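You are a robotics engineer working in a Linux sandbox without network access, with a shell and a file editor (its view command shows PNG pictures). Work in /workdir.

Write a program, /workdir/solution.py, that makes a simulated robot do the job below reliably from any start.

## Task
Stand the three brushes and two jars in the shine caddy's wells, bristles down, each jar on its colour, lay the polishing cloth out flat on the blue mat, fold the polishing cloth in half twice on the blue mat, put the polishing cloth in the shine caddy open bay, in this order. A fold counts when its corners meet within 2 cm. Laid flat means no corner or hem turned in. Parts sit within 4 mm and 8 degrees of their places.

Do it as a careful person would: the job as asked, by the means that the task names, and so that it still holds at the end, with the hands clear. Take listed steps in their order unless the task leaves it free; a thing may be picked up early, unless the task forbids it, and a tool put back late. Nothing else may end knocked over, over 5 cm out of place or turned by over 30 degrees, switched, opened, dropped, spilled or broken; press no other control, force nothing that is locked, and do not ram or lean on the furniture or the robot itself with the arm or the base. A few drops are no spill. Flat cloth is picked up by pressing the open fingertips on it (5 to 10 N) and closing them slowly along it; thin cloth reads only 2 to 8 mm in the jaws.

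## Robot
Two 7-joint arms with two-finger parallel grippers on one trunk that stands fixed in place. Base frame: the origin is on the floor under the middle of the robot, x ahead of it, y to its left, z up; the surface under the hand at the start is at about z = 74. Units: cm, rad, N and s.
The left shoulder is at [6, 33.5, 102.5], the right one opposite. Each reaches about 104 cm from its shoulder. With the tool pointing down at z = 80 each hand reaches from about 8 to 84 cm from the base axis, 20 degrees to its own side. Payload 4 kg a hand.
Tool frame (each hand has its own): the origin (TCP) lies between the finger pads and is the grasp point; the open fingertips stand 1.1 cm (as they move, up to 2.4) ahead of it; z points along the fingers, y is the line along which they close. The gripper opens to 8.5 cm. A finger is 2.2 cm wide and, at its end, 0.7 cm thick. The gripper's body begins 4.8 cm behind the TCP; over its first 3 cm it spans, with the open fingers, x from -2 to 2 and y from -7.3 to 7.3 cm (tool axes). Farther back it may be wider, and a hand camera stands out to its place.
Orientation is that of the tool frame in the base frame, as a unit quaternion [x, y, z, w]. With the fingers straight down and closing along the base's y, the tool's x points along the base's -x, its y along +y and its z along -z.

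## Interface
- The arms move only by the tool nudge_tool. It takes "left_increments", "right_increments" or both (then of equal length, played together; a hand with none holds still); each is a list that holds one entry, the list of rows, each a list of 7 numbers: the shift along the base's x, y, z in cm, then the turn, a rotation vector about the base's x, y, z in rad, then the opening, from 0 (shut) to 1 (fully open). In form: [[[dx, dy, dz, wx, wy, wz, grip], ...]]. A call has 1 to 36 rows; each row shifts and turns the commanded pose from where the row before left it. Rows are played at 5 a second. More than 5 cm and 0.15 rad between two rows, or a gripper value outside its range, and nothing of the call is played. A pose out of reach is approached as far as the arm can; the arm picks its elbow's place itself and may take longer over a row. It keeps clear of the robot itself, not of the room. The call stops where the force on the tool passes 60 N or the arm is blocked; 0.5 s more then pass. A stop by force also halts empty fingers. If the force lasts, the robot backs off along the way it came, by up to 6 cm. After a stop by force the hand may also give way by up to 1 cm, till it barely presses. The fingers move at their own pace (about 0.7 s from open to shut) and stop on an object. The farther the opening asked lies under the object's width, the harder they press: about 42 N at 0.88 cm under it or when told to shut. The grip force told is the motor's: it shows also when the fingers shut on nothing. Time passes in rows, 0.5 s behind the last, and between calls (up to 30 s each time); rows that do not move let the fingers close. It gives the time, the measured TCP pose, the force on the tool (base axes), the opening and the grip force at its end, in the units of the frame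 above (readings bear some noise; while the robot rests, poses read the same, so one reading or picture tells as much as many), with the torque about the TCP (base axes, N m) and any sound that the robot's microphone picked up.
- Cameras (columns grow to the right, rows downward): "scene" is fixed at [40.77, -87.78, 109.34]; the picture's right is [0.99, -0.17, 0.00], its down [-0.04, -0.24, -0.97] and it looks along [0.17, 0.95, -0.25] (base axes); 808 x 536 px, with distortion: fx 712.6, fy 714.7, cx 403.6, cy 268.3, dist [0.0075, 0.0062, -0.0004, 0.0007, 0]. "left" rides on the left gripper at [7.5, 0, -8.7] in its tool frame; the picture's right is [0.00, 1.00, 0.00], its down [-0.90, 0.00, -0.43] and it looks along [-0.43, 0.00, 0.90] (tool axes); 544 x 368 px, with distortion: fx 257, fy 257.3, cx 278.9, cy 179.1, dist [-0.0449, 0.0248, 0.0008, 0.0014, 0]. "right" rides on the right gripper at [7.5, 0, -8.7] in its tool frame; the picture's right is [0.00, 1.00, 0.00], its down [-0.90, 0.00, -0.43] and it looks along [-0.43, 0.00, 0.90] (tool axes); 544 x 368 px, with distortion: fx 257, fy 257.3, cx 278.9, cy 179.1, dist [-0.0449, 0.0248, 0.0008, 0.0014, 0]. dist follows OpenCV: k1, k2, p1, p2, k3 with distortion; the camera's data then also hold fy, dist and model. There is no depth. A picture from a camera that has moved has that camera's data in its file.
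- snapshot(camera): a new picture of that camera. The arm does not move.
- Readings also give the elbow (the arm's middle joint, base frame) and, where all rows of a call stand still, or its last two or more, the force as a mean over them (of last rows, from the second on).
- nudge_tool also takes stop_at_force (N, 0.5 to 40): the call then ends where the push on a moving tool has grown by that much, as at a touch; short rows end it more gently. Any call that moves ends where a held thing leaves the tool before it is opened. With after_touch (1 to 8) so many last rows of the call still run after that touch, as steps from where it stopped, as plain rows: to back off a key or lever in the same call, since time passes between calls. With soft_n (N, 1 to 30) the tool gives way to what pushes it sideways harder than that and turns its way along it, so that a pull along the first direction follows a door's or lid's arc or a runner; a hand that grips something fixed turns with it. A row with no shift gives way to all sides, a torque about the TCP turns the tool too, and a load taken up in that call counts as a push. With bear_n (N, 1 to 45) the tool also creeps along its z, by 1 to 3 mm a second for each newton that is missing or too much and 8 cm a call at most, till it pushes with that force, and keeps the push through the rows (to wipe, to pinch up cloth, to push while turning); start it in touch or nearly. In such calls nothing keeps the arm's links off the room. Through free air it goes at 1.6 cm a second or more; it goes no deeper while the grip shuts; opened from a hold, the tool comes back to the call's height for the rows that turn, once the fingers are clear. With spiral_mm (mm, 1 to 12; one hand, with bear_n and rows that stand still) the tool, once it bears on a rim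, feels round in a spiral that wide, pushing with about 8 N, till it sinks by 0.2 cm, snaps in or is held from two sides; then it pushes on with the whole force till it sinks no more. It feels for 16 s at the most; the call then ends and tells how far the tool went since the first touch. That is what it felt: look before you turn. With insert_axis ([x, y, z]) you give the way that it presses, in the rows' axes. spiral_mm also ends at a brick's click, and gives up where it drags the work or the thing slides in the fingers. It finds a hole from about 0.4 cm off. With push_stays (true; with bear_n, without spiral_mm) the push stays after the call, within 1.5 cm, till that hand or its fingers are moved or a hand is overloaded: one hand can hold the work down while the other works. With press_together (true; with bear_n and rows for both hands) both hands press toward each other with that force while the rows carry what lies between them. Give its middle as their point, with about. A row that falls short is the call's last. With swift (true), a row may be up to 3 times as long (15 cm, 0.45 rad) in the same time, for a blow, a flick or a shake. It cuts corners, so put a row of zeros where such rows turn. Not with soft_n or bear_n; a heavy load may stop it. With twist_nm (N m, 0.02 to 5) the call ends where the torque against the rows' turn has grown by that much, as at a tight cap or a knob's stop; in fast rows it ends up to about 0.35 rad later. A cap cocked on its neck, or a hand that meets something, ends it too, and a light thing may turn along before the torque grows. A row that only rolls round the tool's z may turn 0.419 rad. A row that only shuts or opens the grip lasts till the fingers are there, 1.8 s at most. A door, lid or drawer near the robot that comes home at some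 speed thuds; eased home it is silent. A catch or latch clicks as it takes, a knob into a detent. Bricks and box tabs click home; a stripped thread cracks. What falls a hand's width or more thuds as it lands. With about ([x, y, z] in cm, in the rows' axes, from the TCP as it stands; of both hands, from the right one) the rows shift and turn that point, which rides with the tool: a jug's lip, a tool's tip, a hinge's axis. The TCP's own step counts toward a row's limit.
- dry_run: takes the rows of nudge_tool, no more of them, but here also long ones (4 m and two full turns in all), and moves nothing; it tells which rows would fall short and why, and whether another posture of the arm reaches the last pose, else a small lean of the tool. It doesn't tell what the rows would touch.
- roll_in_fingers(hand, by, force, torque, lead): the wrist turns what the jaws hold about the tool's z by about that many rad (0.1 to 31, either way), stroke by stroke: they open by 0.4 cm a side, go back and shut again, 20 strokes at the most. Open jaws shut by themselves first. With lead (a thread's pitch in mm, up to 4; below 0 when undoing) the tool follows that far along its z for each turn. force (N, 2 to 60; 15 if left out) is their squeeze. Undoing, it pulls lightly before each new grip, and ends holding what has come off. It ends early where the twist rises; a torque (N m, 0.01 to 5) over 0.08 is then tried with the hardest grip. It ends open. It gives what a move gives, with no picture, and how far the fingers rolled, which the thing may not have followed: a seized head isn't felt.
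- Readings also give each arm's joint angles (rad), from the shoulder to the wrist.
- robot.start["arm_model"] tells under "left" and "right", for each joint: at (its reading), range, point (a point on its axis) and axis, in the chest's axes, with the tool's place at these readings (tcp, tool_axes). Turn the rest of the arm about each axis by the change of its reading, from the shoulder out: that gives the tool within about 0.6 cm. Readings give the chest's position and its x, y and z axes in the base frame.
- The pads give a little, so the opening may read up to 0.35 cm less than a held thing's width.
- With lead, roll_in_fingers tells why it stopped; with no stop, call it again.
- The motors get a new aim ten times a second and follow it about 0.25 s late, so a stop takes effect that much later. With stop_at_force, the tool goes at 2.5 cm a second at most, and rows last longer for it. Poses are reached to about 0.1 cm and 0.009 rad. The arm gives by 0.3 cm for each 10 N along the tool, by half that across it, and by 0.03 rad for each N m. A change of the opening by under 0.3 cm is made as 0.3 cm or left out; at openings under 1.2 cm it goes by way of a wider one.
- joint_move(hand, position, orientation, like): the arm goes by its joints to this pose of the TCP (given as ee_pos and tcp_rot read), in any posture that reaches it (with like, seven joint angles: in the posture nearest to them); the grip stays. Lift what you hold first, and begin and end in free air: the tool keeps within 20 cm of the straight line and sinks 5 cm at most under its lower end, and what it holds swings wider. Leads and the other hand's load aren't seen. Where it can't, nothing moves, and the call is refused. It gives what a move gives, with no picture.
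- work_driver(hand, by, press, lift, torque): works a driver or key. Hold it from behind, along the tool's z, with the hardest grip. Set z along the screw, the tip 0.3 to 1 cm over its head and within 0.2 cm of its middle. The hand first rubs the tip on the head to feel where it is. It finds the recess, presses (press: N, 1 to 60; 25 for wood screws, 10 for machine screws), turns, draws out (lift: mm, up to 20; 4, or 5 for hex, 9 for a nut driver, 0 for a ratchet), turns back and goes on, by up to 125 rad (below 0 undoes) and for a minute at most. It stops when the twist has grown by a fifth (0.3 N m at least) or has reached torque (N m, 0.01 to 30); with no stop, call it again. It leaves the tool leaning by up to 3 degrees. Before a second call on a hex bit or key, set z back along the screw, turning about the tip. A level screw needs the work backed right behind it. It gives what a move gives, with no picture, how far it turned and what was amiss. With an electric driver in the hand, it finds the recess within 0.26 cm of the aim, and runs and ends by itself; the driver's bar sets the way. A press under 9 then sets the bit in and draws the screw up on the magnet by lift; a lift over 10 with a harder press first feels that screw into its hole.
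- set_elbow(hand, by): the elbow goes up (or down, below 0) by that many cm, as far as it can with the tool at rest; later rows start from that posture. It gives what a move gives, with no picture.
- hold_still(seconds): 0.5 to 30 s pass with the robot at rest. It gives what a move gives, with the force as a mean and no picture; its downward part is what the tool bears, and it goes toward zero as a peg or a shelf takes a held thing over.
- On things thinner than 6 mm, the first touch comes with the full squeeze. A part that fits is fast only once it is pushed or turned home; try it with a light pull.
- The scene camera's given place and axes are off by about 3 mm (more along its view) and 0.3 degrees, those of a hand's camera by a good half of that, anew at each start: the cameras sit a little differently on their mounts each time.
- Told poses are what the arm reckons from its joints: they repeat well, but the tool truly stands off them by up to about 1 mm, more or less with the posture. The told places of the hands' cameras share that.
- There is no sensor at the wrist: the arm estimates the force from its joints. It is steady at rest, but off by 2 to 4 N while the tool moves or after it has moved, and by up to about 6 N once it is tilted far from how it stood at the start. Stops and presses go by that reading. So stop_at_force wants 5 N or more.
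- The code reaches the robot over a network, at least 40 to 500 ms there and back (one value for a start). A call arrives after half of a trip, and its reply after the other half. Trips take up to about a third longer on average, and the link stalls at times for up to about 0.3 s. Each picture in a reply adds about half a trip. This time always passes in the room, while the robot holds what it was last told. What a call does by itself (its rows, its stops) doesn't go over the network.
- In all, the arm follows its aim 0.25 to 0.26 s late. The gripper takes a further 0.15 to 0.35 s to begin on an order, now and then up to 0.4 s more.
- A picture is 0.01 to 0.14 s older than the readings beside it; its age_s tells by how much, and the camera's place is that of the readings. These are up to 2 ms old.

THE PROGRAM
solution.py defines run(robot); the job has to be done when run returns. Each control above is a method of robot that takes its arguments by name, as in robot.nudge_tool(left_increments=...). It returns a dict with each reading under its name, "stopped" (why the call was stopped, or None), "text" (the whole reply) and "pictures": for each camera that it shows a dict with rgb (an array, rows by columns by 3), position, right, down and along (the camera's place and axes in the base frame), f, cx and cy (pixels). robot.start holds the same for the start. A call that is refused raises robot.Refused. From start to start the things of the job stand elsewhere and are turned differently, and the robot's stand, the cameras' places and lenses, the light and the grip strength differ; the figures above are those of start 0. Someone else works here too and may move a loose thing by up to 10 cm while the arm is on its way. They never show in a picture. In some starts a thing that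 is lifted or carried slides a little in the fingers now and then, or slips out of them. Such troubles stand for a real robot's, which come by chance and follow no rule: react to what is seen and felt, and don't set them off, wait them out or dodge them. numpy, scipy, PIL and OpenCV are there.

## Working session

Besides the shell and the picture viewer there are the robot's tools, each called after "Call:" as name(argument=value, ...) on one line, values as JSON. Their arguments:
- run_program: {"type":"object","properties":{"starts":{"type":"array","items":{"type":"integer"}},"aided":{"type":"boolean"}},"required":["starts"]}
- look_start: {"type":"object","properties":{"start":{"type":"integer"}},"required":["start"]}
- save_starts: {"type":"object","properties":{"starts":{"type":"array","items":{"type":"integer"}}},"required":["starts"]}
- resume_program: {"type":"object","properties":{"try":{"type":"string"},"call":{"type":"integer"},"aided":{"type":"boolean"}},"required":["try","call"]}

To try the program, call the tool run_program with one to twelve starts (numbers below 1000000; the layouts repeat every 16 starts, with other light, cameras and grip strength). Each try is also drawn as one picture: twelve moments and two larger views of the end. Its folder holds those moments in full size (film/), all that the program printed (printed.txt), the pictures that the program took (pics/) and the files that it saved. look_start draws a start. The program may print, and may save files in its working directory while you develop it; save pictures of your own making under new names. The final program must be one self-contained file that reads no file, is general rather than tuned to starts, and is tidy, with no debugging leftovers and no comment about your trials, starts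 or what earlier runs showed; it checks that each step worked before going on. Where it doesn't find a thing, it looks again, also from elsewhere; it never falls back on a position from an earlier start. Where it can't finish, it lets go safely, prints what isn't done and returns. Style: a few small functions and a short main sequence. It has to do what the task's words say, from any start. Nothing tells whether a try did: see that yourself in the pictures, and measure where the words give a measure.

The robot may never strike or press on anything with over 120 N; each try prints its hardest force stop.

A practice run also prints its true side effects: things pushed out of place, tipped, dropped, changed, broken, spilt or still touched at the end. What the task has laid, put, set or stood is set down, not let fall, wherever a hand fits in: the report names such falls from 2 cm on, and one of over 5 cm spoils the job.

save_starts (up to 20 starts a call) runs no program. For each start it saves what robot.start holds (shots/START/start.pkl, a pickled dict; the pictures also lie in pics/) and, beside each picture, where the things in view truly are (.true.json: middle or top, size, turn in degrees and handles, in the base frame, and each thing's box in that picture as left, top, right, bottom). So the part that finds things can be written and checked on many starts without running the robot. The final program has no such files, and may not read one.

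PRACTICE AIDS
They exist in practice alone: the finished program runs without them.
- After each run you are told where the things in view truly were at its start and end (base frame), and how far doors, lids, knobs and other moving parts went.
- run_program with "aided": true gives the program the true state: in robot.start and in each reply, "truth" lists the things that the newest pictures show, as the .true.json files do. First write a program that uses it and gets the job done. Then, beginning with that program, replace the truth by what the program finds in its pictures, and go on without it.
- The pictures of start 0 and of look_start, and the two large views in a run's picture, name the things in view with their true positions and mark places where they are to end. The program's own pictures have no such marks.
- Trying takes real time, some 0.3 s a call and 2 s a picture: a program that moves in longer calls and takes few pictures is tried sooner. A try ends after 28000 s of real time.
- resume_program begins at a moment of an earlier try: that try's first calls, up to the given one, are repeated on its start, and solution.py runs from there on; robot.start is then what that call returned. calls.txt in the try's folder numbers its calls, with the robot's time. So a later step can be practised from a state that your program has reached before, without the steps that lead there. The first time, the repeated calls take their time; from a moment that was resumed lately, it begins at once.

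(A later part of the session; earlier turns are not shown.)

Call:
run_program(starts=[0,2,3,4,5,6,7,8,9,11,12,13], aided=true)

```text
start 0: the program ran to its end; ended at 480 s after 219 calls; force stops 0; side effects: none; picture: runs/061_start0/film.png
truly, at the start (base frame, cm): black cream jar middle [62.6, -14.1, 77.1], turned -7.0 degrees; brown cream jar middle [54.9, -13.1, 77.1], turned -7.0 degrees; dauber brush middle [69.2, -14.7, 78.8], turned -98.0 degrees; dauber brush middle [68.2, -22.6, 78.7], turned -98.0 degrees; shine brush middle [57.7, -21.2, 76.9], turned -7.0 degrees; polishing cloth middle [77.4, 1.1, 76.0], its own corners [[69.3, 7.5, 74.2], [68.4, -2.6, 74.2], [84.4, -0.2, 74.3], [81.9, 13.2, 74.5]], 34% lying open; blue mat top [70.8, 3.0, 74.1], turned -90.0 degrees; shine caddy open bay top [61.3, -17.6, 74.9], turned -7.0 degrees; navy cream jar middle [57.3, 26.3, 76.1], turned -90.0 degrees; thumb nut middle [55.8, -41.2, 74.7], turned -90.0 degrees; suede brush middle [68.3, 26.3, 76.0], turned -2.0 degrees; thumb nut middle [62.0, -41.2, 74.7], turned -90.0 degrees; spacer middle [55.8, -46.8, 75.7], turned -90.0 degrees; spacer middle [62.0, -46.8, 75.7], turned -90.0 degrees; thumb nut middle [68.2, -41.2, 74.7], turned -90.0 degrees; shine caddy middle [67.9, -18.5, 75.5], turned -7.0 degrees
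truly, at the end (base frame, cm): black cream jar middle [60.6, -13.2, 77.4], turned 27.0 degrees; brown cream jar middle [53.5, -13.5, 77.1], turned -9.0 degrees; dauber brush middle [69.1, -14.7, 78.8], turned -97.0 degrees; dauber brush middle [68.1, -22.6, 78.7], turned -97.0 degrees; shine brush middle [57.6, -21.2, 76.9], turned -7.0 degrees; polishing cloth middle [65.8, 4.1, 75.1], its own corners [[72.2, 14.6, 74.2], [72.3, 12.2, 74.5], [76.0, 3.8, 76.3], [72.5, 0.9, 74.2]], 33% lying open; blue mat top [70.8, 3.0, 74.1], turned -90.0 degrees; shine caddy open bay top [61.2, -17.7, 74.9], turned -7.0 degrees; thumb nut middle [55.8, -41.2, 74.7], turned -90.0 degrees; shine caddy middle [67.8, -18.5, 75.5], turned -7.0 degrees; thumb nut middle [62.0, -41.2, 74.7], turned -90.0 degrees; spacer middle [55.8, -46.8, 75.7], turned -90.0 degrees; spacer middle [62.0, -46.8, 75.7], turned -90.0 degrees; thumb nut middle [68.2, -41.2, 74.7], turned -90.0 degrees; suede brush middle [68.3, 26.3, 76.0], turned -2.0 degrees; navy cream jar middle [55.6, 29.2, 76.1], turned -95.0 degrees
truly, parts that move: brown carton right bottom flap turns from 90 (shut) to 0 (open) degrees: -0 at the start, -0 to -0 on the way, -0 at the end; brown carton right wall turns from 90 (shut) to 0 (open) degrees: 2 at the start, 2 to 2 on the way, 2 at the end; brown carton back bottom flap turns from 90 (shut) to 0 (open) degrees: 0 at the start, 0 to 0 on the way, 0 at the end; brown carton back wall turns from 90 (shut) to 0 (open) degrees: 178 at the start, 178 to 178 on the way, 178 at the end; brown carton right top flap turns from 90 (shut) to 0 (open) degrees: -0 at the start, -0 to -0 on the way, -0 at the end; brown carton back top flap turns from 90 (shut) to 0 (open) degrees: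 0 at the start, 0 to 0 on the way, 0 at the end

start 2: the program ran to its end; ended at 570 s after 266 calls; force stops 0; side effects: none; picture: runs/061_start2/film.png
truly, at the start (base frame, cm): black cream jar middle [65.2, -23.6, 76.9], turned 0.0 degrees; brown cream jar middle [57.4, -23.6, 76.9], turned 0.0 degrees; dauber brush middle [71.8, -23.3, 78.7], turned -90.0 degrees; dauber brush middle [71.8, -31.3, 78.7], turned -90.0 degrees; shine brush middle [61.2, -31.3, 76.8], turned 0.0 degrees; polishing cloth middle [73.6, -4.6, 76.1], its own corners [[69.5, 3.0, 74.6], [65.0, -3.8, 74.2], [78.8, -6.6, 74.2], [82.2, 3.2, 74.3]], 26% lying open; blue mat top [70.8, 3.0, 74.1], turned -90.0 degrees; shine caddy open bay top [64.3, -27.3, 74.8], turned 0.0 degrees; thumb nut middle [55.8, -41.2, 74.7], turned -90.0 degrees; spacer middle [55.8, -46.8, 75.7], turned -90.0 degrees; thumb nut middle [62.0, -41.2, 74.7], turned -90.0 degrees; spacer middle [62.0, -46.8, 75.7], turned -90.0 degrees; navy cream jar middle [57.3, 26.3, 76.1], turned -90.0 degrees; thumb nut middle [68.2, -41.2, 74.7], turned -90.0 degrees; shine caddy middle [71.0, -27.3, 75.4], turned 0.0 degrees; suede brush middle [68.3, 26.3, 76.0], turned -2.0 degrees
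truly, at the end (base frame, cm): black cream jar middle [65.2, -23.6, 76.9], turned 0.0 degrees; brown cream jar middle [57.4, -23.6, 76.9], turned 0.0 degrees; dauber brush middle [71.8, -23.3, 78.7], turned -90.0 degrees; dauber brush middle [71.8, -31.3, 78.7], turned -90.0 degrees; shine brush middle [61.2, -31.3, 76.8], turned 0.0 degrees; polishing cloth middle [65.0, 0.6, 74.8], its own corners [[72.2, 8.1, 75.1], [72.3, 7.7, 74.8], [74.3, 0.5, 74.4], [73.9, -0.9, 77.4]], 29% lying open; blue mat top [70.8, 3.0, 74.1], turned -90.0 degrees; shine caddy open bay top [64.3, -27.3, 74.8], turned 0.0 degrees; thumb nut middle [55.8, -41.2, 74.7], turned -90.0 degrees; thumb nut middle [62.0, -41.2, 74.7], turned -90.0 degrees; spacer middle [55.8, -46.8, 75.7], turned -90.0 degrees; spacer middle [62.0, -46.8, 75.7], turned -90.0 degrees; thumb nut middle [68.2, -41.2, 74.7], turned -90.0 degrees; shine caddy middle [71.0, -27.3, 75.4], turned 0.0 degrees; spacer middle [68.2, -46.8, 75.7], turned -90.0 degrees; thumb nut middle [74.4, -41.2, 74.7], turned -90.0 degrees
truly, parts that move: brown carton right bottom flap turns from 90 (shut) to 0 (open) degrees: -0 at the start, -0 to -0 on the way, -0 at the end; brown carton right wall turns from 90 (shut) to 0 (open) degrees: 2 at the start, 2 to 2 on the way, 2 at the end; brown carton back bottom flap turns from 90 (shut) to 0 (open) degrees: 0 at the start, 0 to 0 on the way, 0 at the end; brown carton back wall turns from 90 (shut) to 0 (open) degrees: 178 at the start, 178 to 178 on the way, 178 at the end; brown carton right top flap turns from 90 (shut) to 0 (open) degrees: -0 at the start, -0 to -0 on the way, -0 at the end; brown carton back top flap turns from 90 (shut) to 0 (open) degrees: 0 at the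 start, 0 to 0 on the way, 0 at the end; brown carton left bottom flap turns from 90 (shut) to 0 (open) degrees: 0 at the start, 0 to 0 on the way, 0 at the end

start 3: the program ran to its end; ended at 461 s after 212 calls; force stops 0; side effects: none; picture: runs/061_start3/film.png
truly, at the start (base frame, cm): black cream jar middle [65.2, -13.6, 76.9], turned 0.0 degrees; brown cream jar middle [57.4, -13.6, 76.9], turned 0.0 degrees; dauber brush middle [71.8, -13.3, 78.7], turned -90.0 degrees; dauber brush middle [71.8, -21.3, 78.7], turned -90.0 degrees; shine brush middle [61.2, -21.3, 76.8], turned 0.0 degrees; polishing cloth middle [71.5, 10.3, 76.3], its own corners [[63.7, 17.2, 74.2], [62.8, 7.3, 74.3], [78.8, 11.3, 74.2], [73.8, 19.6, 74.5]], 27% lying open; blue mat top [70.8, 13.0, 74.1], turned -90.0 degrees; shine caddy open bay top [64.3, -17.3, 74.8], turned 0.0 degrees; navy cream jar middle [57.3, 36.3, 76.1], turned -90.0 degrees; thumb nut middle [55.8, -31.2, 74.7], turned -90.0 degrees; spacer middle [55.8, -36.8, 75.7], turned -90.0 degrees; suede brush middle [68.3, 36.3, 76.0], turned -2.0 degrees; thumb nut middle [62.0, -31.2, 74.7], turned -90.0 degrees; spacer middle [62.0, -36.8, 75.7], turned -90.0 degrees; thumb nut middle [68.2, -31.2, 74.7], turned -90.0 degrees; spacer middle [68.2, -36.8, 75.7], turned -90.0 degrees
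truly, at the end (base frame, cm): black cream jar middle [65.2, -13.6, 76.9], turned 0.0 degrees; brown cream jar middle [57.4, -13.6, 76.9], turned 0.0 degrees; dauber brush middle [71.8, -13.3, 78.7], turned -90.0 degrees; dauber brush middle [71.8, -21.3, 78.7], turned -90.0 degrees; shine brush middle [61.2, -21.3, 76.8], turned 0.0 degrees; polishing cloth middle [64.3, 12.8, 74.7], its own corners [[71.9, 18.9, 74.2], [72.2, 16.8, 75.7], [72.7, 18.3, 75.2], [72.3, 19.6, 74.7]], 27% lying open; blue mat top [70.8, 13.0, 74.1], turned -90.0 degrees; shine caddy open bay top [64.3, -17.3, 74.8], turned 0.0 degrees; thumb nut middle [55.8, -31.2, 74.7], turned -90.0 degrees; thumb nut middle [62.0, -31.2, 74.7], turned -90.0 degrees; spacer middle [55.8, -36.8, 75.7], turned -90.0 degrees; spacer middle [62.0, -36.8, 75.7], turned -90.0 degrees; thumb nut middle [68.2, -31.2, 74.7], turned -90.0 degrees; shine caddy middle [71.0, -17.3, 75.4], turned 0.0 degrees; spacer middle [68.2, -36.8, 75.7], turned -90.0 degrees; navy cream jar middle [57.3, 36.3, 76.1], turned -90.0 degrees
truly, parts that move: brown carton right bottom flap turns from 90 (shut) to 0 (open) degrees: -0 at the start, -0 to -0 on the way, -0 at the end; brown carton right wall turns from 90 (shut) to 0 (open) degrees: 2 at the start, 2 to 2 on the way, 2 at the end; brown carton back bottom flap turns from 90 (shut) to 0 (open) degrees: 0 at the start, 0 to 0 on the way, 0 at the end; brown carton back wall turns from 90 (shut) to 0 (open) degrees: 178 at the start, 178 to 178 on the way, 178 at the end; brown carton right top flap turns from 90 (shut) to 0 (open) degrees: -0 at the start, -0 to -0 on the way, -0 at the end; brown carton back top flap turns from 90 (shut) to 0 (open) degrees: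 0 at the start, 0 to 0 on the way, 0 at the end

start 4: the program ran to its end; ended at 552 s after 251 calls; force stops 0; side effects: polishing cloth is still touched; picture: runs/061_start4/film.png
truly, at the start (base frame, cm): black cream jar middle [65.2, -13.6, 76.9], turned 0.0 degrees; brown cream jar middle [57.4, -13.6, 76.9], turned 0.0 degrees; dauber brush middle [71.8, -13.3, 78.7], turned -90.0 degrees; dauber brush middle [71.8, -21.3, 78.7], turned -90.0 degrees; shine brush middle [61.2, -21.3, 76.8], turned 0.0 degrees; polishing cloth middle [77.2, 4.6, 76.1], its own corners [[70.2, 12.6, 77.3], [68.8, 5.5, 74.2], [83.0, 1.4, 74.2], [86.7, 10.8, 76.1]], 25% lying open; blue mat top [70.8, 13.0, 74.1], turned -90.0 degrees; shine caddy open bay top [64.3, -17.3, 74.8], turned 0.0 degrees; thumb nut middle [55.8, -31.2, 74.7], turned -90.0 degrees; spacer middle [55.8, -36.8, 75.7], turned -90.0 degrees; thumb nut middle [62.0, -31.2, 74.7], turned -90.0 degrees; spacer middle [62.0, -36.8, 75.7], turned -90.0 degrees; thumb nut middle [68.2, -31.2, 74.7], turned -90.0 degrees; spacer middle [68.2, -36.8, 75.7], turned -90.0 degrees; sole brush middle [56.3, -46.5, 76.0], turned -88.0 degrees; sole brush middle [62.5, -46.5, 76.0], turned -91.0 degrees
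truly, at the end (base frame, cm): black cream jar middle [65.2, -13.6, 76.9], turned 0.0 degrees; brown cream jar middle [57.4, -13.6, 76.9], turned 0.0 degrees; dauber brush middle [71.8, -13.3, 78.7], turned -90.0 degrees; dauber brush middle [71.8, -21.3, 78.7], turned -90.0 degrees; shine brush middle [61.2, -21.3, 76.8], turned 0.0 degrees; polishing cloth middle [74.4, 14.0, 87.5], its own corners [[76.1, 20.9, 80.7], [77.3, 19.8, 82.5], [77.3, 19.2, 79.5], [77.1, 19.6, 81.9]], 9% lying open; blue mat top [70.8, 13.0, 74.1], turned -90.0 degrees; shine caddy open bay top [64.3, -17.3, 74.8], turned 0.0 degrees; shiny stud middle [95.4, 14.8, 90.8], turned -90.0 degrees; suede brush middle [68.3, 36.3, 76.0], turned -2.0 degrees; shiny stud middle [100.9, 8.8, 90.8], turned -90.0 degrees; football boot middle [98.3, 16.0, 82.0], turned -90.0 degrees; lace box middle [81.0, 36.3, 75.3], turned 2.0 degrees; shiny stud middle [100.4, 26.3, 90.8], turned -90.0 degrees; navy cream jar middle [57.3, 36.3, 76.1], turned -90.0 degrees; shine caddy middle [71.0, -17.3, 75.4], turned 0.0 degrees
truly, parts that move: brown carton right bottom flap turns from 90 (shut) to 0 (open) degrees: -0 at the start, -0 to -0 on the way, -0 at the end; brown carton right wall turns from 90 (shut) to 0 (open) degrees: 2 at the start, 2 to 2 on the way, 2 at the end; brown carton back bottom flap turns from 90 (shut) to 0 (open) degrees: 0 at the start, 0 to 0 on the way, 0 at the end; brown carton back wall turns from 90 (shut) to 0 (open) degrees: 178 at the start, 178 to 178 on the way, 178 at the end; brown carton right top flap turns from 90 (shut) to 0 (open) degrees: -0 at the start, -0 to -0 on the way, -0 at the end; brown carton back top flap turns from 90 (shut) to 0 (open)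 degrees: 0 at the start, 0 to 0 on the way, 0 at the end; brown carton front bottom flap turns from 90 (shut) to 0 (open) degrees: 0 at the start, 0 to 0 on the way, 0 at the end

start 5: the program ran to its end; ended at 720 s after 337 calls; force stops 0; side effects: none; picture: runs/061_start5/film.png
truly, at the start (base frame, cm): black cream jar middle [65.2, -23.6, 76.9], turned 0.0 degrees; brown cream jar middle [57.4, -23.6, 76.9], turned 0.0 degrees; dauber brush middle [71.8, -23.3, 78.7], turned -90.0 degrees; dauber brush middle [71.8, -31.3, 78.7], turned -90.0 degrees; shine brush middle [61.2, -31.3, 76.8], turned 0.0 degrees; polishing cloth middle [78.4, 0.7, 76.0], its own corners [[69.9, 6.0, 74.2], [72.1, -4.4, 74.2], [86.4, 5.6, 74.2], [83.3, 9.1, 75.0]], 27% lying open; blue mat top [70.8, 3.0, 74.1], turned -90.0 degrees; shine caddy open bay top [64.3, -27.3, 74.8], turned 0.0 degrees; thumb nut middle [55.8, -41.2, 74.7], turned -90.0 degrees; spacer middle [55.8, -46.8, 75.7], turned -90.0 degrees; navy cream jar middle [57.3, 26.3, 76.1], turned -90.0 degrees; thumb nut middle [62.0, -41.2, 74.7], turned -90.0 degrees; spacer middle [62.0, -46.8, 75.7], turned -90.0 degrees; suede brush middle [68.3, 26.3, 76.0], turned -2.0 degrees; thumb nut middle [68.2, -41.2, 74.7], turned -90.0 degrees; sole brush middle [56.3, -56.5, 76.0], turned -88.0 degrees
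truly, at the end (base frame, cm): black cream jar middle [65.2, -23.6, 76.9], turned 0.0 degrees; brown cream jar middle [57.4, -23.6, 76.9], turned 0.0 degrees; dauber brush middle [71.8, -23.3, 78.7], turned -90.0 degrees; dauber brush middle [71.8, -31.3, 78.7], turned -90.0 degrees; shine brush middle [61.2, -31.3, 76.8], turned 0.0 degrees; polishing cloth middle [65.5, 1.2, 75.1], its own corners [[74.7, -10.6, 75.0], [71.5, 1.6, 74.6], [73.1, 8.8, 75.5], [72.5, 11.1, 74.7]], 37% lying open; blue mat top [70.8, 3.0, 74.1], turned -90.0 degrees; shine caddy open bay top [64.3, -27.3, 74.8], turned 0.0 degrees; thumb nut middle [55.8, -41.2, 74.7], turned -90.0 degrees; thumb nut middle [62.0, -41.2, 74.7], turned -90.0 degrees; spacer middle [55.8, -46.8, 75.7], turned -90.0 degrees; spacer middle [62.0, -46.8, 75.7], turned -90.0 degrees; thumb nut middle [68.2, -41.2, 74.7], turned -90.0 degrees; shine caddy middle [71.0, -27.3, 75.4], turned 0.0 degrees; spacer middle [68.2, -46.8, 75.7], turned -90.0 degrees; navy cream jar middle [57.3, 26.3, 76.1], turned -90.0 degrees
truly, parts that move: brown carton right bottom flap turns from 90 (shut) to 0 (open) degrees: -0 at the start, -0 to -0 on the way, -0 at the end; brown carton right wall turns from 90 (shut) to 0 (open) degrees: 2 at the start, 2 to 2 on the way, 2 at the end; brown carton back bottom flap turns from 90 (shut) to 0 (open) degrees: 0 at the start, 0 to 0 on the way, 0 at the end; brown carton back wall turns from 90 (shut) to 0 (open) degrees: 178 at the start, 178 to 178 on the way, 178 at the end; brown carton right top flap turns from 90 (shut) to 0 (open) degrees: -0 at the start, -0 to -0 on the way, -0 at the end; brown carton back top flap turns from 90 (shut) to 0 (open) degrees: 0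 at the start, 0 to 0 on the way, 0 at the end

start 6: the program ran to its end; ended at 640 s after 301 calls; force stops 0; side effects: none; picture: runs/061_start6/film.png
truly, at the start (base frame, cm): black cream jar middle [65.2, -23.6, 76.9], turned 0.0 degrees; brown cream jar middle [57.4, -23.6, 76.9], turned 0.0 degrees; dauber brush middle [71.8, -23.3, 78.7], turned -90.0 degrees; dauber brush middle [71.8, -31.3, 78.7], turned -90.0 degrees; shine brush middle [61.2, -31.3, 76.8], turned 0.0 degrees; polishing cloth middle [78.0, -0.4, 76.1], its own corners [[69.5, 4.5, 75.7], [70.6, -4.5, 74.2], [84.8, 0.9, 74.2], [81.8, 10.4, 74.4]], 26% lying open; blue mat top [70.8, 3.0, 74.1], turned -90.0 degrees; shine caddy open bay top [64.3, -27.3, 74.8], turned 0.0 degrees; navy cream jar middle [57.3, 26.3, 76.1], turned -90.0 degrees; thumb nut middle [55.8, -41.2, 74.7], turned -90.0 degrees; spacer middle [55.8, -46.8, 75.7], turned -90.0 degrees; suede brush middle [68.3, 26.3, 76.0], turned -2.0 degrees; thumb nut middle [62.0, -41.2, 74.7], turned -90.0 degrees; spacer middle [62.0, -46.8, 75.7], turned -90.0 degrees; sole brush middle [56.3, -56.5, 76.0], turned -88.0 degrees; thumb nut middle [68.2, -41.2, 74.7], turned -90.0 degrees
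truly, at the end (base frame, cm): black cream jar middle [65.2, -23.6, 76.9], turned 0.0 degrees; brown cream jar middle [57.4, -23.6, 76.9], turned 0.0 degrees; dauber brush middle [71.8, -23.3, 78.7], turned -90.0 degrees; dauber brush middle [71.8, -31.3, 78.7], turned -90.0 degrees; shine brush middle [61.2, -31.3, 76.8], turned 0.0 degrees; polishing cloth middle [64.5, 2.4, 74.6], its own corners [[72.9, 8.0, 75.2], [72.0, 6.7, 74.8], [72.9, 7.1, 75.1], [72.1, 7.8, 74.2]], 26% lying open; blue mat top [70.8, 3.0, 74.1], turned -90.0 degrees; shine caddy open bay top [64.3, -27.3, 74.8], turned 0.0 degrees; thumb nut middle [55.8, -41.2, 74.7], turned -90.0 degrees; thumb nut middle [62.0, -41.2, 74.7], turned -90.0 degrees; spacer middle [55.8, -46.8, 75.7], turned -90.0 degrees; spacer middle [62.0, -46.8, 75.7], turned -90.0 degrees; thumb nut middle [68.2, -41.2, 74.7], turned -90.0 degrees; shine caddy middle [71.0, -27.3, 75.4], turned 0.0 degrees; spacer middle [68.2, -46.8, 75.7], turned -90.0 degrees; navy cream jar middle [57.3, 26.3, 76.1], turned -90.0 degrees
truly, parts that move: brown carton right bottom flap turns from 90 (shut) to 0 (open) degrees: -0 at the start, -0 to -0 on the way, -0 at the end; brown carton right wall turns from 90 (shut) to 0 (open) degrees: 2 at the start, 2 to 2 on the way, 2 at the end; brown carton back bottom flap turns from 90 (shut) to 0 (open) degrees: 0 at the start, 0 to 0 on the way, 0 at the end; brown carton back wall turns from 90 (shut) to 0 (open) degrees: 178 at the start, 178 to 178 on the way, 178 at the end; brown carton right top flap turns from 90 (shut) to 0 (open) degrees: -0 at the start, -0 to -0 on the way, -0 at the end; brown carton back top flap turns from 90 (shut) to 0 (open) degrees: 0 at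 the start, 0 to 0 on the way, 0 at the end

start 7: the program ran to its end; ended at 592 s after 295 calls; force stops 0; side effects: none; picture: runs/061_start7/film.png
truly, at the start (base frame, cm): black cream jar middle [65.2, -23.6, 76.9], turned 0.0 degrees; brown cream jar middle [57.4, -23.6, 76.9], turned 0.0 degrees; dauber brush middle [71.8, -23.3, 78.7], turned -90.0 degrees; dauber brush middle [71.8, -31.3, 78.7], turned -90.0 degrees; shine brush middle [61.2, -31.3, 76.8], turned 0.0 degrees; polishing cloth middle [77.8, -0.6, 76.2], its own corners [[69.3, 5.1, 74.2], [70.1, -4.4, 74.2], [84.0, 1.8, 74.2], [78.9, 10.3, 74.6]], 27% lying open; blue mat top [70.8, 3.0, 74.1], turned -90.0 degrees; shine caddy open bay top [64.3, -27.3, 74.8], turned 0.0 degrees; navy cream jar middle [57.3, 26.3, 76.1], turned -90.0 degrees; suede brush middle [68.3, 26.3, 76.0], turned -2.0 degrees; thumb nut middle [55.8, -41.2, 74.7], turned -90.0 degrees; spacer middle [55.8, -46.8, 75.7], turned -90.0 degrees; thumb nut middle [62.0, -41.2, 74.7], turned -90.0 degrees; spacer middle [62.0, -46.8, 75.7], turned -90.0 degrees; lace box middle [81.0, 26.3, 75.3], turned 2.0 degrees; brown carton right bottom flap middle [58.3, 40.5, 74.5], turned to -0.0 degrees (shut 90.0, open 0.0)
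truly, at the end (base frame, cm): black cream jar middle [65.2, -23.6, 76.9], turned 0.0 degrees; brown cream jar middle [57.4, -23.6, 76.9], turned 0.0 degrees; dauber brush middle [71.8, -23.3, 78.7], turned -90.0 degrees; dauber brush middle [71.8, -31.3, 78.7], turned -90.0 degrees; shine brush middle [61.2, -31.3, 76.8], turned 0.0 degrees; polishing cloth middle [69.6, 2.8, 74.5], its own corners [[53.0, 7.3, 75.1], [85.3, 8.4, 75.8], [86.4, 7.5, 74.3], [54.0, 9.7, 74.3]], 52% lying open; blue mat top [70.8, 3.0, 74.1], turned -90.0 degrees; shine caddy open bay top [64.3, -27.3, 74.8], turned 0.0 degrees; suede brush middle [68.3, 26.3, 76.0], turned -2.0 degrees; lace box middle [81.0, 26.3, 75.3], turned 2.0 degrees; navy cream jar middle [57.3, 26.3, 76.1], turned -90.0 degrees; shiny stud middle [95.4, 4.8, 90.8], turned -90.0 degrees; football boot middle [98.3, 6.0, 82.0], turned -90.0 degrees; brown carton right top flap middle [76.3, 40.5, 74.5], turned to -0.0 degrees (shut 90.0, open 0.0); brown carton right bottom flap middle [58.3, 40.5, 74.5], turned to -0.0 degrees (shut 90.0, open 0.0); thumb nut middle [55.8, -41.2, 74.7], turned -90.0 degrees
truly, parts that move: brown carton right bottom flap turns from 90 (shut) to 0 (open) degrees: -0 at the start, -0 to -0 on the way, -0 at the end; brown carton right wall turns from 90 (shut) to 0 (open) degrees: 2 at the start, 2 to 2 on the way, 2 at the end; brown carton back bottom flap turns from 90 (shut) to 0 (open) degrees: 0 at the start, 0 to 0 on the way, 0 at the end; brown carton back wall turns from 90 (shut) to 0 (open) degrees: 178 at the start, 178 to 178 on the way, 178 at the end; brown carton right top flap turns from 90 (shut) to 0 (open) degrees: -0 at the start, -0 to -0 on the way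, -0 at the end; brown carton back top flap turns from 90 (shut) to 0 (open) degrees: 0 at the start, 0 to 0 on the way, 0 at the end; brown carton left bottom flap turns from 90 (shut) to 0 (open) degrees: 0 at the start, 0 to 0 on the way, 0 at the end

start 8: the program ran to its end; ended at 442 s after 235 calls; force stops 0; side effects: none; picture: runs/061_start8/film.png
truly, at the start (base frame, cm): black cream jar middle [65.2, -23.6, 76.9], turned 0.0 degrees; brown cream jar middle [57.4, -23.6, 76.9], turned 0.0 degrees; dauber brush middle [71.8, -23.3, 78.7], turned -90.0 degrees; dauber brush middle [71.8, -31.3, 78.7], turned -90.0 degrees; shine brush middle [61.2, -31.3, 76.8], turned 0.0 degrees; polishing cloth middle [79.1, 1.2, 75.9], its own corners [[70.7, 7.0, 74.2], [70.1, -1.2, 74.4], [86.1, 0.7, 74.2], [85.0, 12.5, 74.4]], 33% lying open; blue mat top [70.8, 3.0, 74.1], turned -90.0 degrees; shine caddy open bay top [64.3, -27.3, 74.8], turned 0.0 degrees; navy cream jar middle [57.3, 26.3, 76.1], turned -90.0 degrees; spacer middle [55.8, -46.8, 75.7], turned -90.0 degrees; thumb nut middle [55.8, -41.2, 74.7], turned -90.0 degrees; spacer middle [62.0, -46.8, 75.7], turned -90.0 degrees; thumb nut middle [62.0, -41.2, 74.7], turned -90.0 degrees; suede brush middle [68.3, 26.3, 76.0], turned -2.0 degrees; sole brush middle [56.3, -56.5, 76.0], turned -88.0 degrees; spacer middle [68.2, -46.8, 75.7], turned -90.0 degrees
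truly, at the end (base frame, cm): black cream jar middle [65.2, -23.6, 76.9], turned 0.0 degrees; brown cream jar middle [57.4, -23.6, 76.9], turned 0.0 degrees; dauber brush middle [71.8, -23.3, 78.7], turned -90.0 degrees; dauber brush middle [71.8, -31.3, 78.7], turned -90.0 degrees; shine brush middle [61.2, -31.3, 76.8], turned 0.0 degrees; polishing cloth middle [69.7, 2.6, 74.4], its own corners [[86.7, 6.7, 74.4], [54.1, 8.3, 74.4], [52.8, 8.2, 74.6], [84.7, 8.2, 75.2]], 52% lying open; blue mat top [70.8, 3.0, 74.1], turned -90.0 degrees; shine caddy open bay top [64.3, -27.3, 74.8], turned 0.0 degrees; suede brush middle [68.3, 26.3, 76.0], turned -2.0 degrees; lace box middle [81.0, 26.3, 75.3], turned 2.0 degrees; navy cream jar middle [57.3, 26.3, 76.1], turned -90.0 degrees; shiny stud middle [95.4, 4.8, 90.8], turned -90.0 degrees; football boot middle [98.3, 6.0, 82.0], turned -90.0 degrees; brown carton right top flap middle [76.3, 40.5, 74.5], turned to -0.0 degrees (shut 90.0, open 0.0); thumb nut middle [55.8, -41.2, 74.7], turned -90.0 degrees; shiny stud middle [100.4, 16.3, 90.8], turned -90.0 degrees
truly, parts that move: brown carton right bottom flap turns from 90 (shut) to 0 (open) degrees: -0 at the start, -0 to -0 on the way, -0 at the end; brown carton right wall turns from 90 (shut) to 0 (open) degrees: 2 at the start, 2 to 2 on the way, 2 at the end; brown carton back bottom flap turns from 90 (shut) to 0 (open) degrees: 0 at the start, 0 to 0 on the way, 0 at the end; brown carton back wall turns from 90 (shut) to 0 (open) degrees: 178 at the start, 178 to 178 on the way, 178 at the end; brown carton right top flap turns from 90 (shut) to 0 (open) degrees: -0 at the start, -0 to -0 on the way, -0 at the end; brown carton back top flap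 turns from 90 (shut) to 0 (open) degrees: 0 at the start, 0 to 0 on the way, 0 at the end; brown carton left bottom flap turns from 90 (shut) to 0 (open) degrees: 0 at the start, 0 to 0 on the way, 0 at the end

start 9: the program crashed; ended at 418 s after 201 calls; force stops 0; side effects: none; picture: runs/061_start9/film.png
truly, at the start (base frame, cm): black cream jar middle [66.8, -18.6, 77.0], turned -15.0 degrees; brown cream jar middle [59.3, -16.6, 77.0], turned -15.0 degrees; dauber brush middle [73.3, -20.0, 78.8], turned -105.0 degrees; dauber brush middle [71.3, -27.7, 78.7], turned -105.0 degrees; shine brush middle [61.0, -25.0, 76.9], turned -15.0 degrees; polishing cloth middle [73.9, 4.0, 76.1], its own corners [[68.5, 11.6, 74.2], [65.8, 1.8, 74.2], [81.5, 3.1, 74.2], [76.9, 14.6, 74.2]], 28% lying open; blue mat top [70.8, 3.0, 74.1], turned -90.0 degrees; shine caddy open bay top [65.1, -22.0, 74.9], turned -15.0 degrees; navy cream jar middle [57.3, 26.3, 76.1], turned -90.0 degrees; suede brush middle [68.3, 26.3, 76.0], turned -2.0 degrees; thumb nut middle [55.8, -41.2, 74.7], turned -90.0 degrees; thumb nut middle [62.0, -41.2, 74.7], turned -90.0 degrees; spacer middle [55.8, -46.8, 75.7], turned -90.0 degrees; spacer middle [62.0, -46.8, 75.7], turned -90.0 degrees; brown carton right bottom flap middle [58.3, 40.5, 74.5], turned to -0.0 degrees (shut 90.0, open 0.0); thumb nut middle [68.2, -41.2, 74.7], turned -90.0 degrees
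truly, at the end (base frame, cm): black cream jar middle [66.1, -18.0, 77.0], turned -15.0 degrees; brown cream jar middle [59.4, -18.1, 77.0], turned -16.0 degrees; dauber brush middle [72.6, -19.4, 78.8], turned -105.0 degrees; dauber brush middle [70.5, -27.2, 78.7], turned -105.0 degrees; shine brush middle [60.3, -24.4, 76.9], turned -15.0 degrees; polishing cloth middle [70.0, 5.4, 74.3], its own corners [[85.8, 18.8, 74.3], [54.0, 17.2, 74.2], [54.4, -6.8, 75.4], [86.6, -7.0, 74.4]], 98% lying open; blue mat top [70.8, 3.0, 74.1], turned -90.0 degrees; shine caddy open bay top [64.3, -21.4, 74.9], turned -15.0 degrees; shiny stud middle [95.4, 4.8, 90.8], turned -90.0 degrees; shiny stud middle [100.9, -1.2, 90.8], turned -90.0 degrees; football boot middle [98.3, 6.0, 82.0], turned -90.0 degrees; shiny stud middle [95.3, -17.0, 76.7], turned -90.0 degrees; shiny stud middle [100.4, 16.3, 90.8], turned -90.0 degrees; shine caddy middle [70.8, -23.1, 75.5], turned -15.0 degrees; shiny stud middle [99.8, -17.0, 76.7], turned -90.0 degrees; lace box middle [81.0, 26.3, 75.3], turned 2.0 degrees
truly, parts that move: brown carton right bottom flap turns from 90 (shut) to 0 (open) degrees: -0 at the start, -0 to -0 on the way, -0 at the end; brown carton right wall turns from 90 (shut) to 0 (open) degrees: 2 at the start, 2 to 2 on the way, 2 at the end; brown carton back bottom flap turns from 90 (shut) to 0 (open) degrees: 0 at the start, 0 to 0 on the way, 0 at the end; brown carton back wall turns from 90 (shut) to 0 (open) degrees: 178 at the start, 178 to 178 on the way, 178 at the end; brown carton right top flap turns from 90 (shut) to 0 (open) degrees: -0 at the start, -0 to -0 on the way, -0 at the end; brown carton back top flap turns from 90 (shut) to 0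 (open) degrees: 0 at the start, 0 to 0 on the way, 0 at the end
Traceback (most recent call last):
  File "solution.py", line 1318, in run
    fold_lengthwise(arms, mat, spread(arms, mat))
                               ~~~~~~^^^^^^^^^^^
  File "solution.py", line 1052, in spread
    cloth = look_at_cloth(arms, mat)
  File "solution.py", line 745, in look_at_cloth
    arms.untwist(hand, *park(hand, mat)[:2])
    ~~~~~~~~~~~~^^^^^^^^^^^^^^^^^^^^^^^^^^^^
  File "solution.py", line 172, in untwist
    self.reading = self.robot.joint_move(hand=hand, position=list(place), orientation=turn.as_quat().tolist(),
                   ~~~~~~~~~~~~~~~~~~~~~^^^^^^^^^^^^^^^^^^^^^^^^^^^^^^^^^^^^^^^^^^^^^^^^^^^^^^^^^^^^^^^^^^^^^^
  File "solution.py", line 1269, in call
    L = getattr(s.r, name)(**kw); s.n += 1
Refused: it found no way there; nothing moved

start 11: the program ran to its end; ended at 322 s after 171 calls; force stops 0; side effects: none; picture: runs/061_start11/film.png
truly, at the start (base frame, cm): black cream jar middle [65.2, -23.6, 76.9], turned 0.0 degrees; brown cream jar middle [57.4, -23.6, 76.9], turned 0.0 degrees; dauber brush middle [71.8, -23.3, 78.7], turned -90.0 degrees; dauber brush middle [71.8, -31.3, 78.7], turned -90.0 degrees; shine brush middle [61.2, -31.3, 76.8], turned 0.0 degrees; polishing cloth middle [78.1, -6.7, 76.0], its own corners [[73.6, 1.4, 74.2], [69.3, -7.6, 74.5], [84.9, -9.7, 74.2], [84.1, 0.9, 74.3]], 24% lying open; blue mat top [70.8, 3.0, 74.1], turned -90.0 degrees; shine caddy open bay top [64.3, -27.3, 74.8], turned 0.0 degrees; navy cream jar middle [57.3, 26.3, 76.1], turned -90.0 degrees; thumb nut middle [55.8, -41.2, 74.7], turned -90.0 degrees; suede brush middle [68.3, 26.3, 76.0], turned -2.0 degrees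; spacer middle [55.8, -46.8, 75.7], turned -90.0 degrees; thumb nut middle [62.0, -41.2, 74.7], turned -90.0 degrees; spacer middle [62.0, -46.8, 75.7], turned -90.0 degrees; sole brush middle [56.3, -56.5, 76.0], turned -88.0 degrees; thumb nut middle [68.2, -41.2, 74.7], turned -90.0 degrees
truly, at the end (base frame, cm): black cream jar middle [65.2, -23.6, 76.9], turned 0.0 degrees; brown cream jar middle [57.4, -23.6, 76.9], turned 0.0 degrees; dauber brush middle [71.8, -23.3, 78.7], turned -90.0 degrees; dauber brush middle [71.8, -31.3, 78.7], turned -90.0 degrees; shine brush middle [61.2, -31.3, 76.8], turned 0.0 degrees; polishing cloth middle [64.9, -0.7, 74.7], its own corners [[75.1, -0.4, 75.0], [70.8, -12.6, 74.2], [73.3, 7.2, 74.2], [71.7, 7.7, 74.4]], 35% lying open; blue mat top [70.8, 3.0, 74.1], turned -90.0 degrees; shine caddy open bay top [64.3, -27.3, 74.8], turned 0.0 degrees; thumb nut middle [55.8, -41.2, 74.7], turned -90.0 degrees; thumb nut middle [62.0, -41.2, 74.7], turned -90.0 degrees; spacer middle [55.8, -46.8, 75.7], turned -90.0 degrees; spacer middle [62.0, -46.8, 75.7], turned -90.0 degrees; thumb nut middle [68.2, -41.2, 74.7], turned -90.0 degrees; shine caddy middle [71.0, -27.3, 75.4], turned 0.0 degrees; spacer middle [68.2, -46.8, 75.7], turned -90.0 degrees; navy cream jar middle [57.3, 26.3, 76.1], turned -90.0 degrees
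truly, parts that move: brown carton right wall turns from 90 (shut) to 0 (open) degrees: 2 at the start, 2 to 2 on the way, 2 at the end; brown carton back bottom flap turns from 90 (shut) to 0 (open) degrees: 0 at the start, 0 to 0 on the way, 0 at the end; brown carton back wall turns from 90 (shut) to 0 (open) degrees: 178 at the start, 178 to 178 on the way, 178 at the end; brown carton right top flap turns from 90 (shut) to 0 (open) degrees: -0 at the start, -0 to -0 on the way, -0 at the end; brown carton right bottom flap turns from 90 (shut) to 0 (open) degrees: -0 at the start, -0 to -0 on the way, -0 at the end; brown carton back top flap turns from 90 (shut) to 0 (open) degrees: 0 at the start, 0 to 0 on the way, 0 at the end

start 12: the program ran to its end; ended at 705 s after 294 calls; force stops 0; side effects: none; picture: runs/061_start12/film.png
truly, at the start (base frame, cm): black cream jar middle [65.2, -18.6, 76.9], turned 0.0 degrees; brown cream jar middle [57.4, -18.6, 76.9], turned 0.0 degrees; dauber brush middle [71.8, -18.3, 78.7], turned -90.0 degrees; dauber brush middle [71.8, -26.3, 78.7], turned -90.0 degrees; shine brush middle [61.2, -26.3, 76.8], turned 0.0 degrees; polishing cloth middle [71.8, 0.0, 76.1], its own corners [[63.2, 4.9, 74.2], [62.9, -0.8, 74.2], [78.3, -0.5, 74.4], [77.1, 9.5, 74.7]], 27% lying open; blue mat top [70.8, 8.0, 74.1], turned -90.0 degrees; shine caddy open bay top [64.3, -22.3, 74.8], turned 0.0 degrees; navy cream jar middle [57.3, 31.3, 76.1], turned -90.0 degrees; suede brush middle [68.3, 31.3, 76.0], turned -2.0 degrees; thumb nut middle [55.8, -36.2, 74.7], turned -90.0 degrees; spacer middle [55.8, -41.8, 75.7], turned -90.0 degrees; lace box middle [81.0, 31.3, 75.3], turned 2.0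 degrees; shiny stud middle [95.4, 9.8, 90.8], turned -90.0 degrees; thumb nut middle [62.0, -36.2, 74.7], turned -90.0 degrees; brown carton right bottom flap middle [58.3, 45.5, 74.5], turned to -0.0 degrees (shut 90.0, open 0.0)
truly, at the end (base frame, cm): black cream jar middle [65.2, -18.6, 76.9], turned 0.0 degrees; brown cream jar middle [57.4, -18.6, 76.9], turned 0.0 degrees; dauber brush middle [71.8, -18.3, 78.7], turned -90.0 degrees; dauber brush middle [71.8, -26.3, 78.7], turned -90.0 degrees; shine brush middle [61.2, -26.3, 76.8], turned 0.0 degrees; polishing cloth middle [64.4, 8.0, 74.7], its own corners [[72.9, 13.9, 74.4], [73.1, 12.8, 74.3], [71.8, 14.4, 74.5], [72.1, 12.2, 74.2]], 27% lying open; blue mat top [70.8, 8.0, 74.1], turned -90.0 degrees; shine caddy open bay top [64.3, -22.3, 74.8], turned 0.0 degrees; thumb nut middle [55.8, -36.2, 74.7], turned -90.0 degrees; thumb nut middle [62.0, -36.2, 74.7], turned -90.0 degrees; spacer middle [55.8, -41.8, 75.7], turned -90.0 degrees; spacer middle [62.0, -41.8, 75.7], turned -90.0 degrees; thumb nut middle [68.2, -36.2, 74.7], turned -90.0 degrees; shine caddy middle [71.0, -22.3, 75.4], turned 0.0 degrees; spacer middle [68.2, -41.8, 75.7], turned -90.0 degrees; navy cream jar middle [57.3, 31.3, 76.1], turned -90.0 degrees
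truly, parts that move: brown carton right bottom flap turns from 90 (shut) to 0 (open) degrees: -0 at the start, -0 to -0 on the way, -0 at the end; brown carton right wall turns from 90 (shut) to 0 (open) degrees: 2 at the start, 2 to 2 on the way, 2 at the end; brown carton back bottom flap turns from 90 (shut) to 0 (open) degrees: 0 at the start, 0 to 0 on the way, 0 at the end; brown carton back wall turns from 90 (shut) to 0 (open) degrees: 178 at the start, 178 to 178 on the way, 178 at the end; brown carton right top flap turns from 90 (shut) to 0 (open) degrees: -0 at the start, -0 to -0 on the way, -0 at the end

start 13: the program ran to its end; ended at 605 s after 277 calls; force stops 0; side effects: none; picture: runs/061_start13/film.png
truly, at the start (base frame, cm): black cream jar middle [65.2, -18.6, 76.9], turned 0.0 degrees; brown cream jar middle [57.4, -18.6, 76.9], turned 0.0 degrees; dauber brush middle [71.8, -18.3, 78.7], turned -90.0 degrees; dauber brush middle [71.8, -26.3, 78.7], turned -90.0 degrees; shine brush middle [61.2, -26.3, 76.8], turned 0.0 degrees; polishing cloth middle [80.2, -0.4, 76.3], its own corners [[72.9, 5.5, 74.2], [72.4, -3.8, 74.2], [89.0, -1.2, 74.4], [84.7, 10.0, 74.2]], 29% lying open; blue mat top [70.8, 8.0, 74.1], turned -90.0 degrees; shine caddy open bay top [64.3, -22.3, 74.8], turned 0.0 degrees; thumb nut middle [55.8, -36.2, 74.7], turned -90.0 degrees; spacer middle [55.8, -41.8, 75.7], turned -90.0 degrees; thumb nut middle [62.0, -36.2, 74.7], turned -90.0 degrees; spacer middle [62.0, -41.8, 75.7], turned -90.0 degrees; sole brush middle [56.3, -51.5, 76.0], turned -88.0 degrees; thumb nut middle [68.2, -36.2, 74.7], turned -90.0 degrees; navy cream jar middle [57.3, 31.3, 76.1], turned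 -90.0 degrees; spacer middle [68.2, -41.8, 75.7], turned -90.0 degrees
truly, at the end (base frame, cm): black cream jar middle [65.2, -18.6, 76.9], turned 0.0 degrees; brown cream jar middle [57.4, -18.6, 76.9], turned 0.0 degrees; dauber brush middle [71.8, -18.3, 78.7], turned -90.0 degrees; dauber brush middle [71.8, -26.3, 78.7], turned -90.0 degrees; shine brush middle [61.2, -26.3, 76.8], turned 0.0 degrees; polishing cloth middle [65.1, 5.4, 75.2], its own corners [[72.3, 13.9, 74.2], [72.5, 12.5, 74.8], [75.8, 3.1, 76.2], [73.9, 7.8, 74.9]], 33% lying open; blue mat top [70.8, 8.0, 74.1], turned -90.0 degrees; shine caddy open bay top [64.3, -22.3, 74.8], turned 0.0 degrees; thumb nut middle [55.8, -36.2, 74.7], turned -90.0 degrees; thumb nut middle [62.0, -36.2, 74.7], turned -90.0 degrees; spacer middle [55.8, -41.8, 75.7], turned -90.0 degrees; spacer middle [62.0, -41.8, 75.7], turned -90.0 degrees; thumb nut middle [68.2, -36.2, 74.7], turned -90.0 degrees; shine caddy middle [71.0, -22.3, 75.4], turned 0.0 degrees; spacer middle [68.2, -41.8, 75.7], turned -90.0 degrees; navy cream jar middle [57.3, 31.3, 76.1], turned -90.0 degrees
truly, parts that move: brown carton right bottom flap turns from 90 (shut) to 0 (open) degrees: -0 at the start, -0 to -0 on the way, -0 at the end; brown carton right wall turns from 90 (shut) to 0 (open) degrees: 2 at the start, 2 to 2 on the way, 2 at the end; brown carton back bottom flap turns from 90 (shut) to 0 (open) degrees: 0 at the start, 0 to 0 on the way, 0 at the end; brown carton back wall turns from 90 (shut) to 0 (open) degrees: 178 at the start, 178 to 178 on the way, 178 at the end; brown carton back top flap turns from 90 (shut) to 0 (open) degrees: 0 at the start, 0 to 0 on the way, 0 at the end; brown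 carton front bottom flap turns from 90 (shut) to 0 (open) degrees: 0 at the start, 0 to 0 on the way, 0 at the end; brown carton right top flap turns from 90 (shut) to 0 (open) degrees: -0 at the start, -0 to -0 on the way, -0 at the end
```

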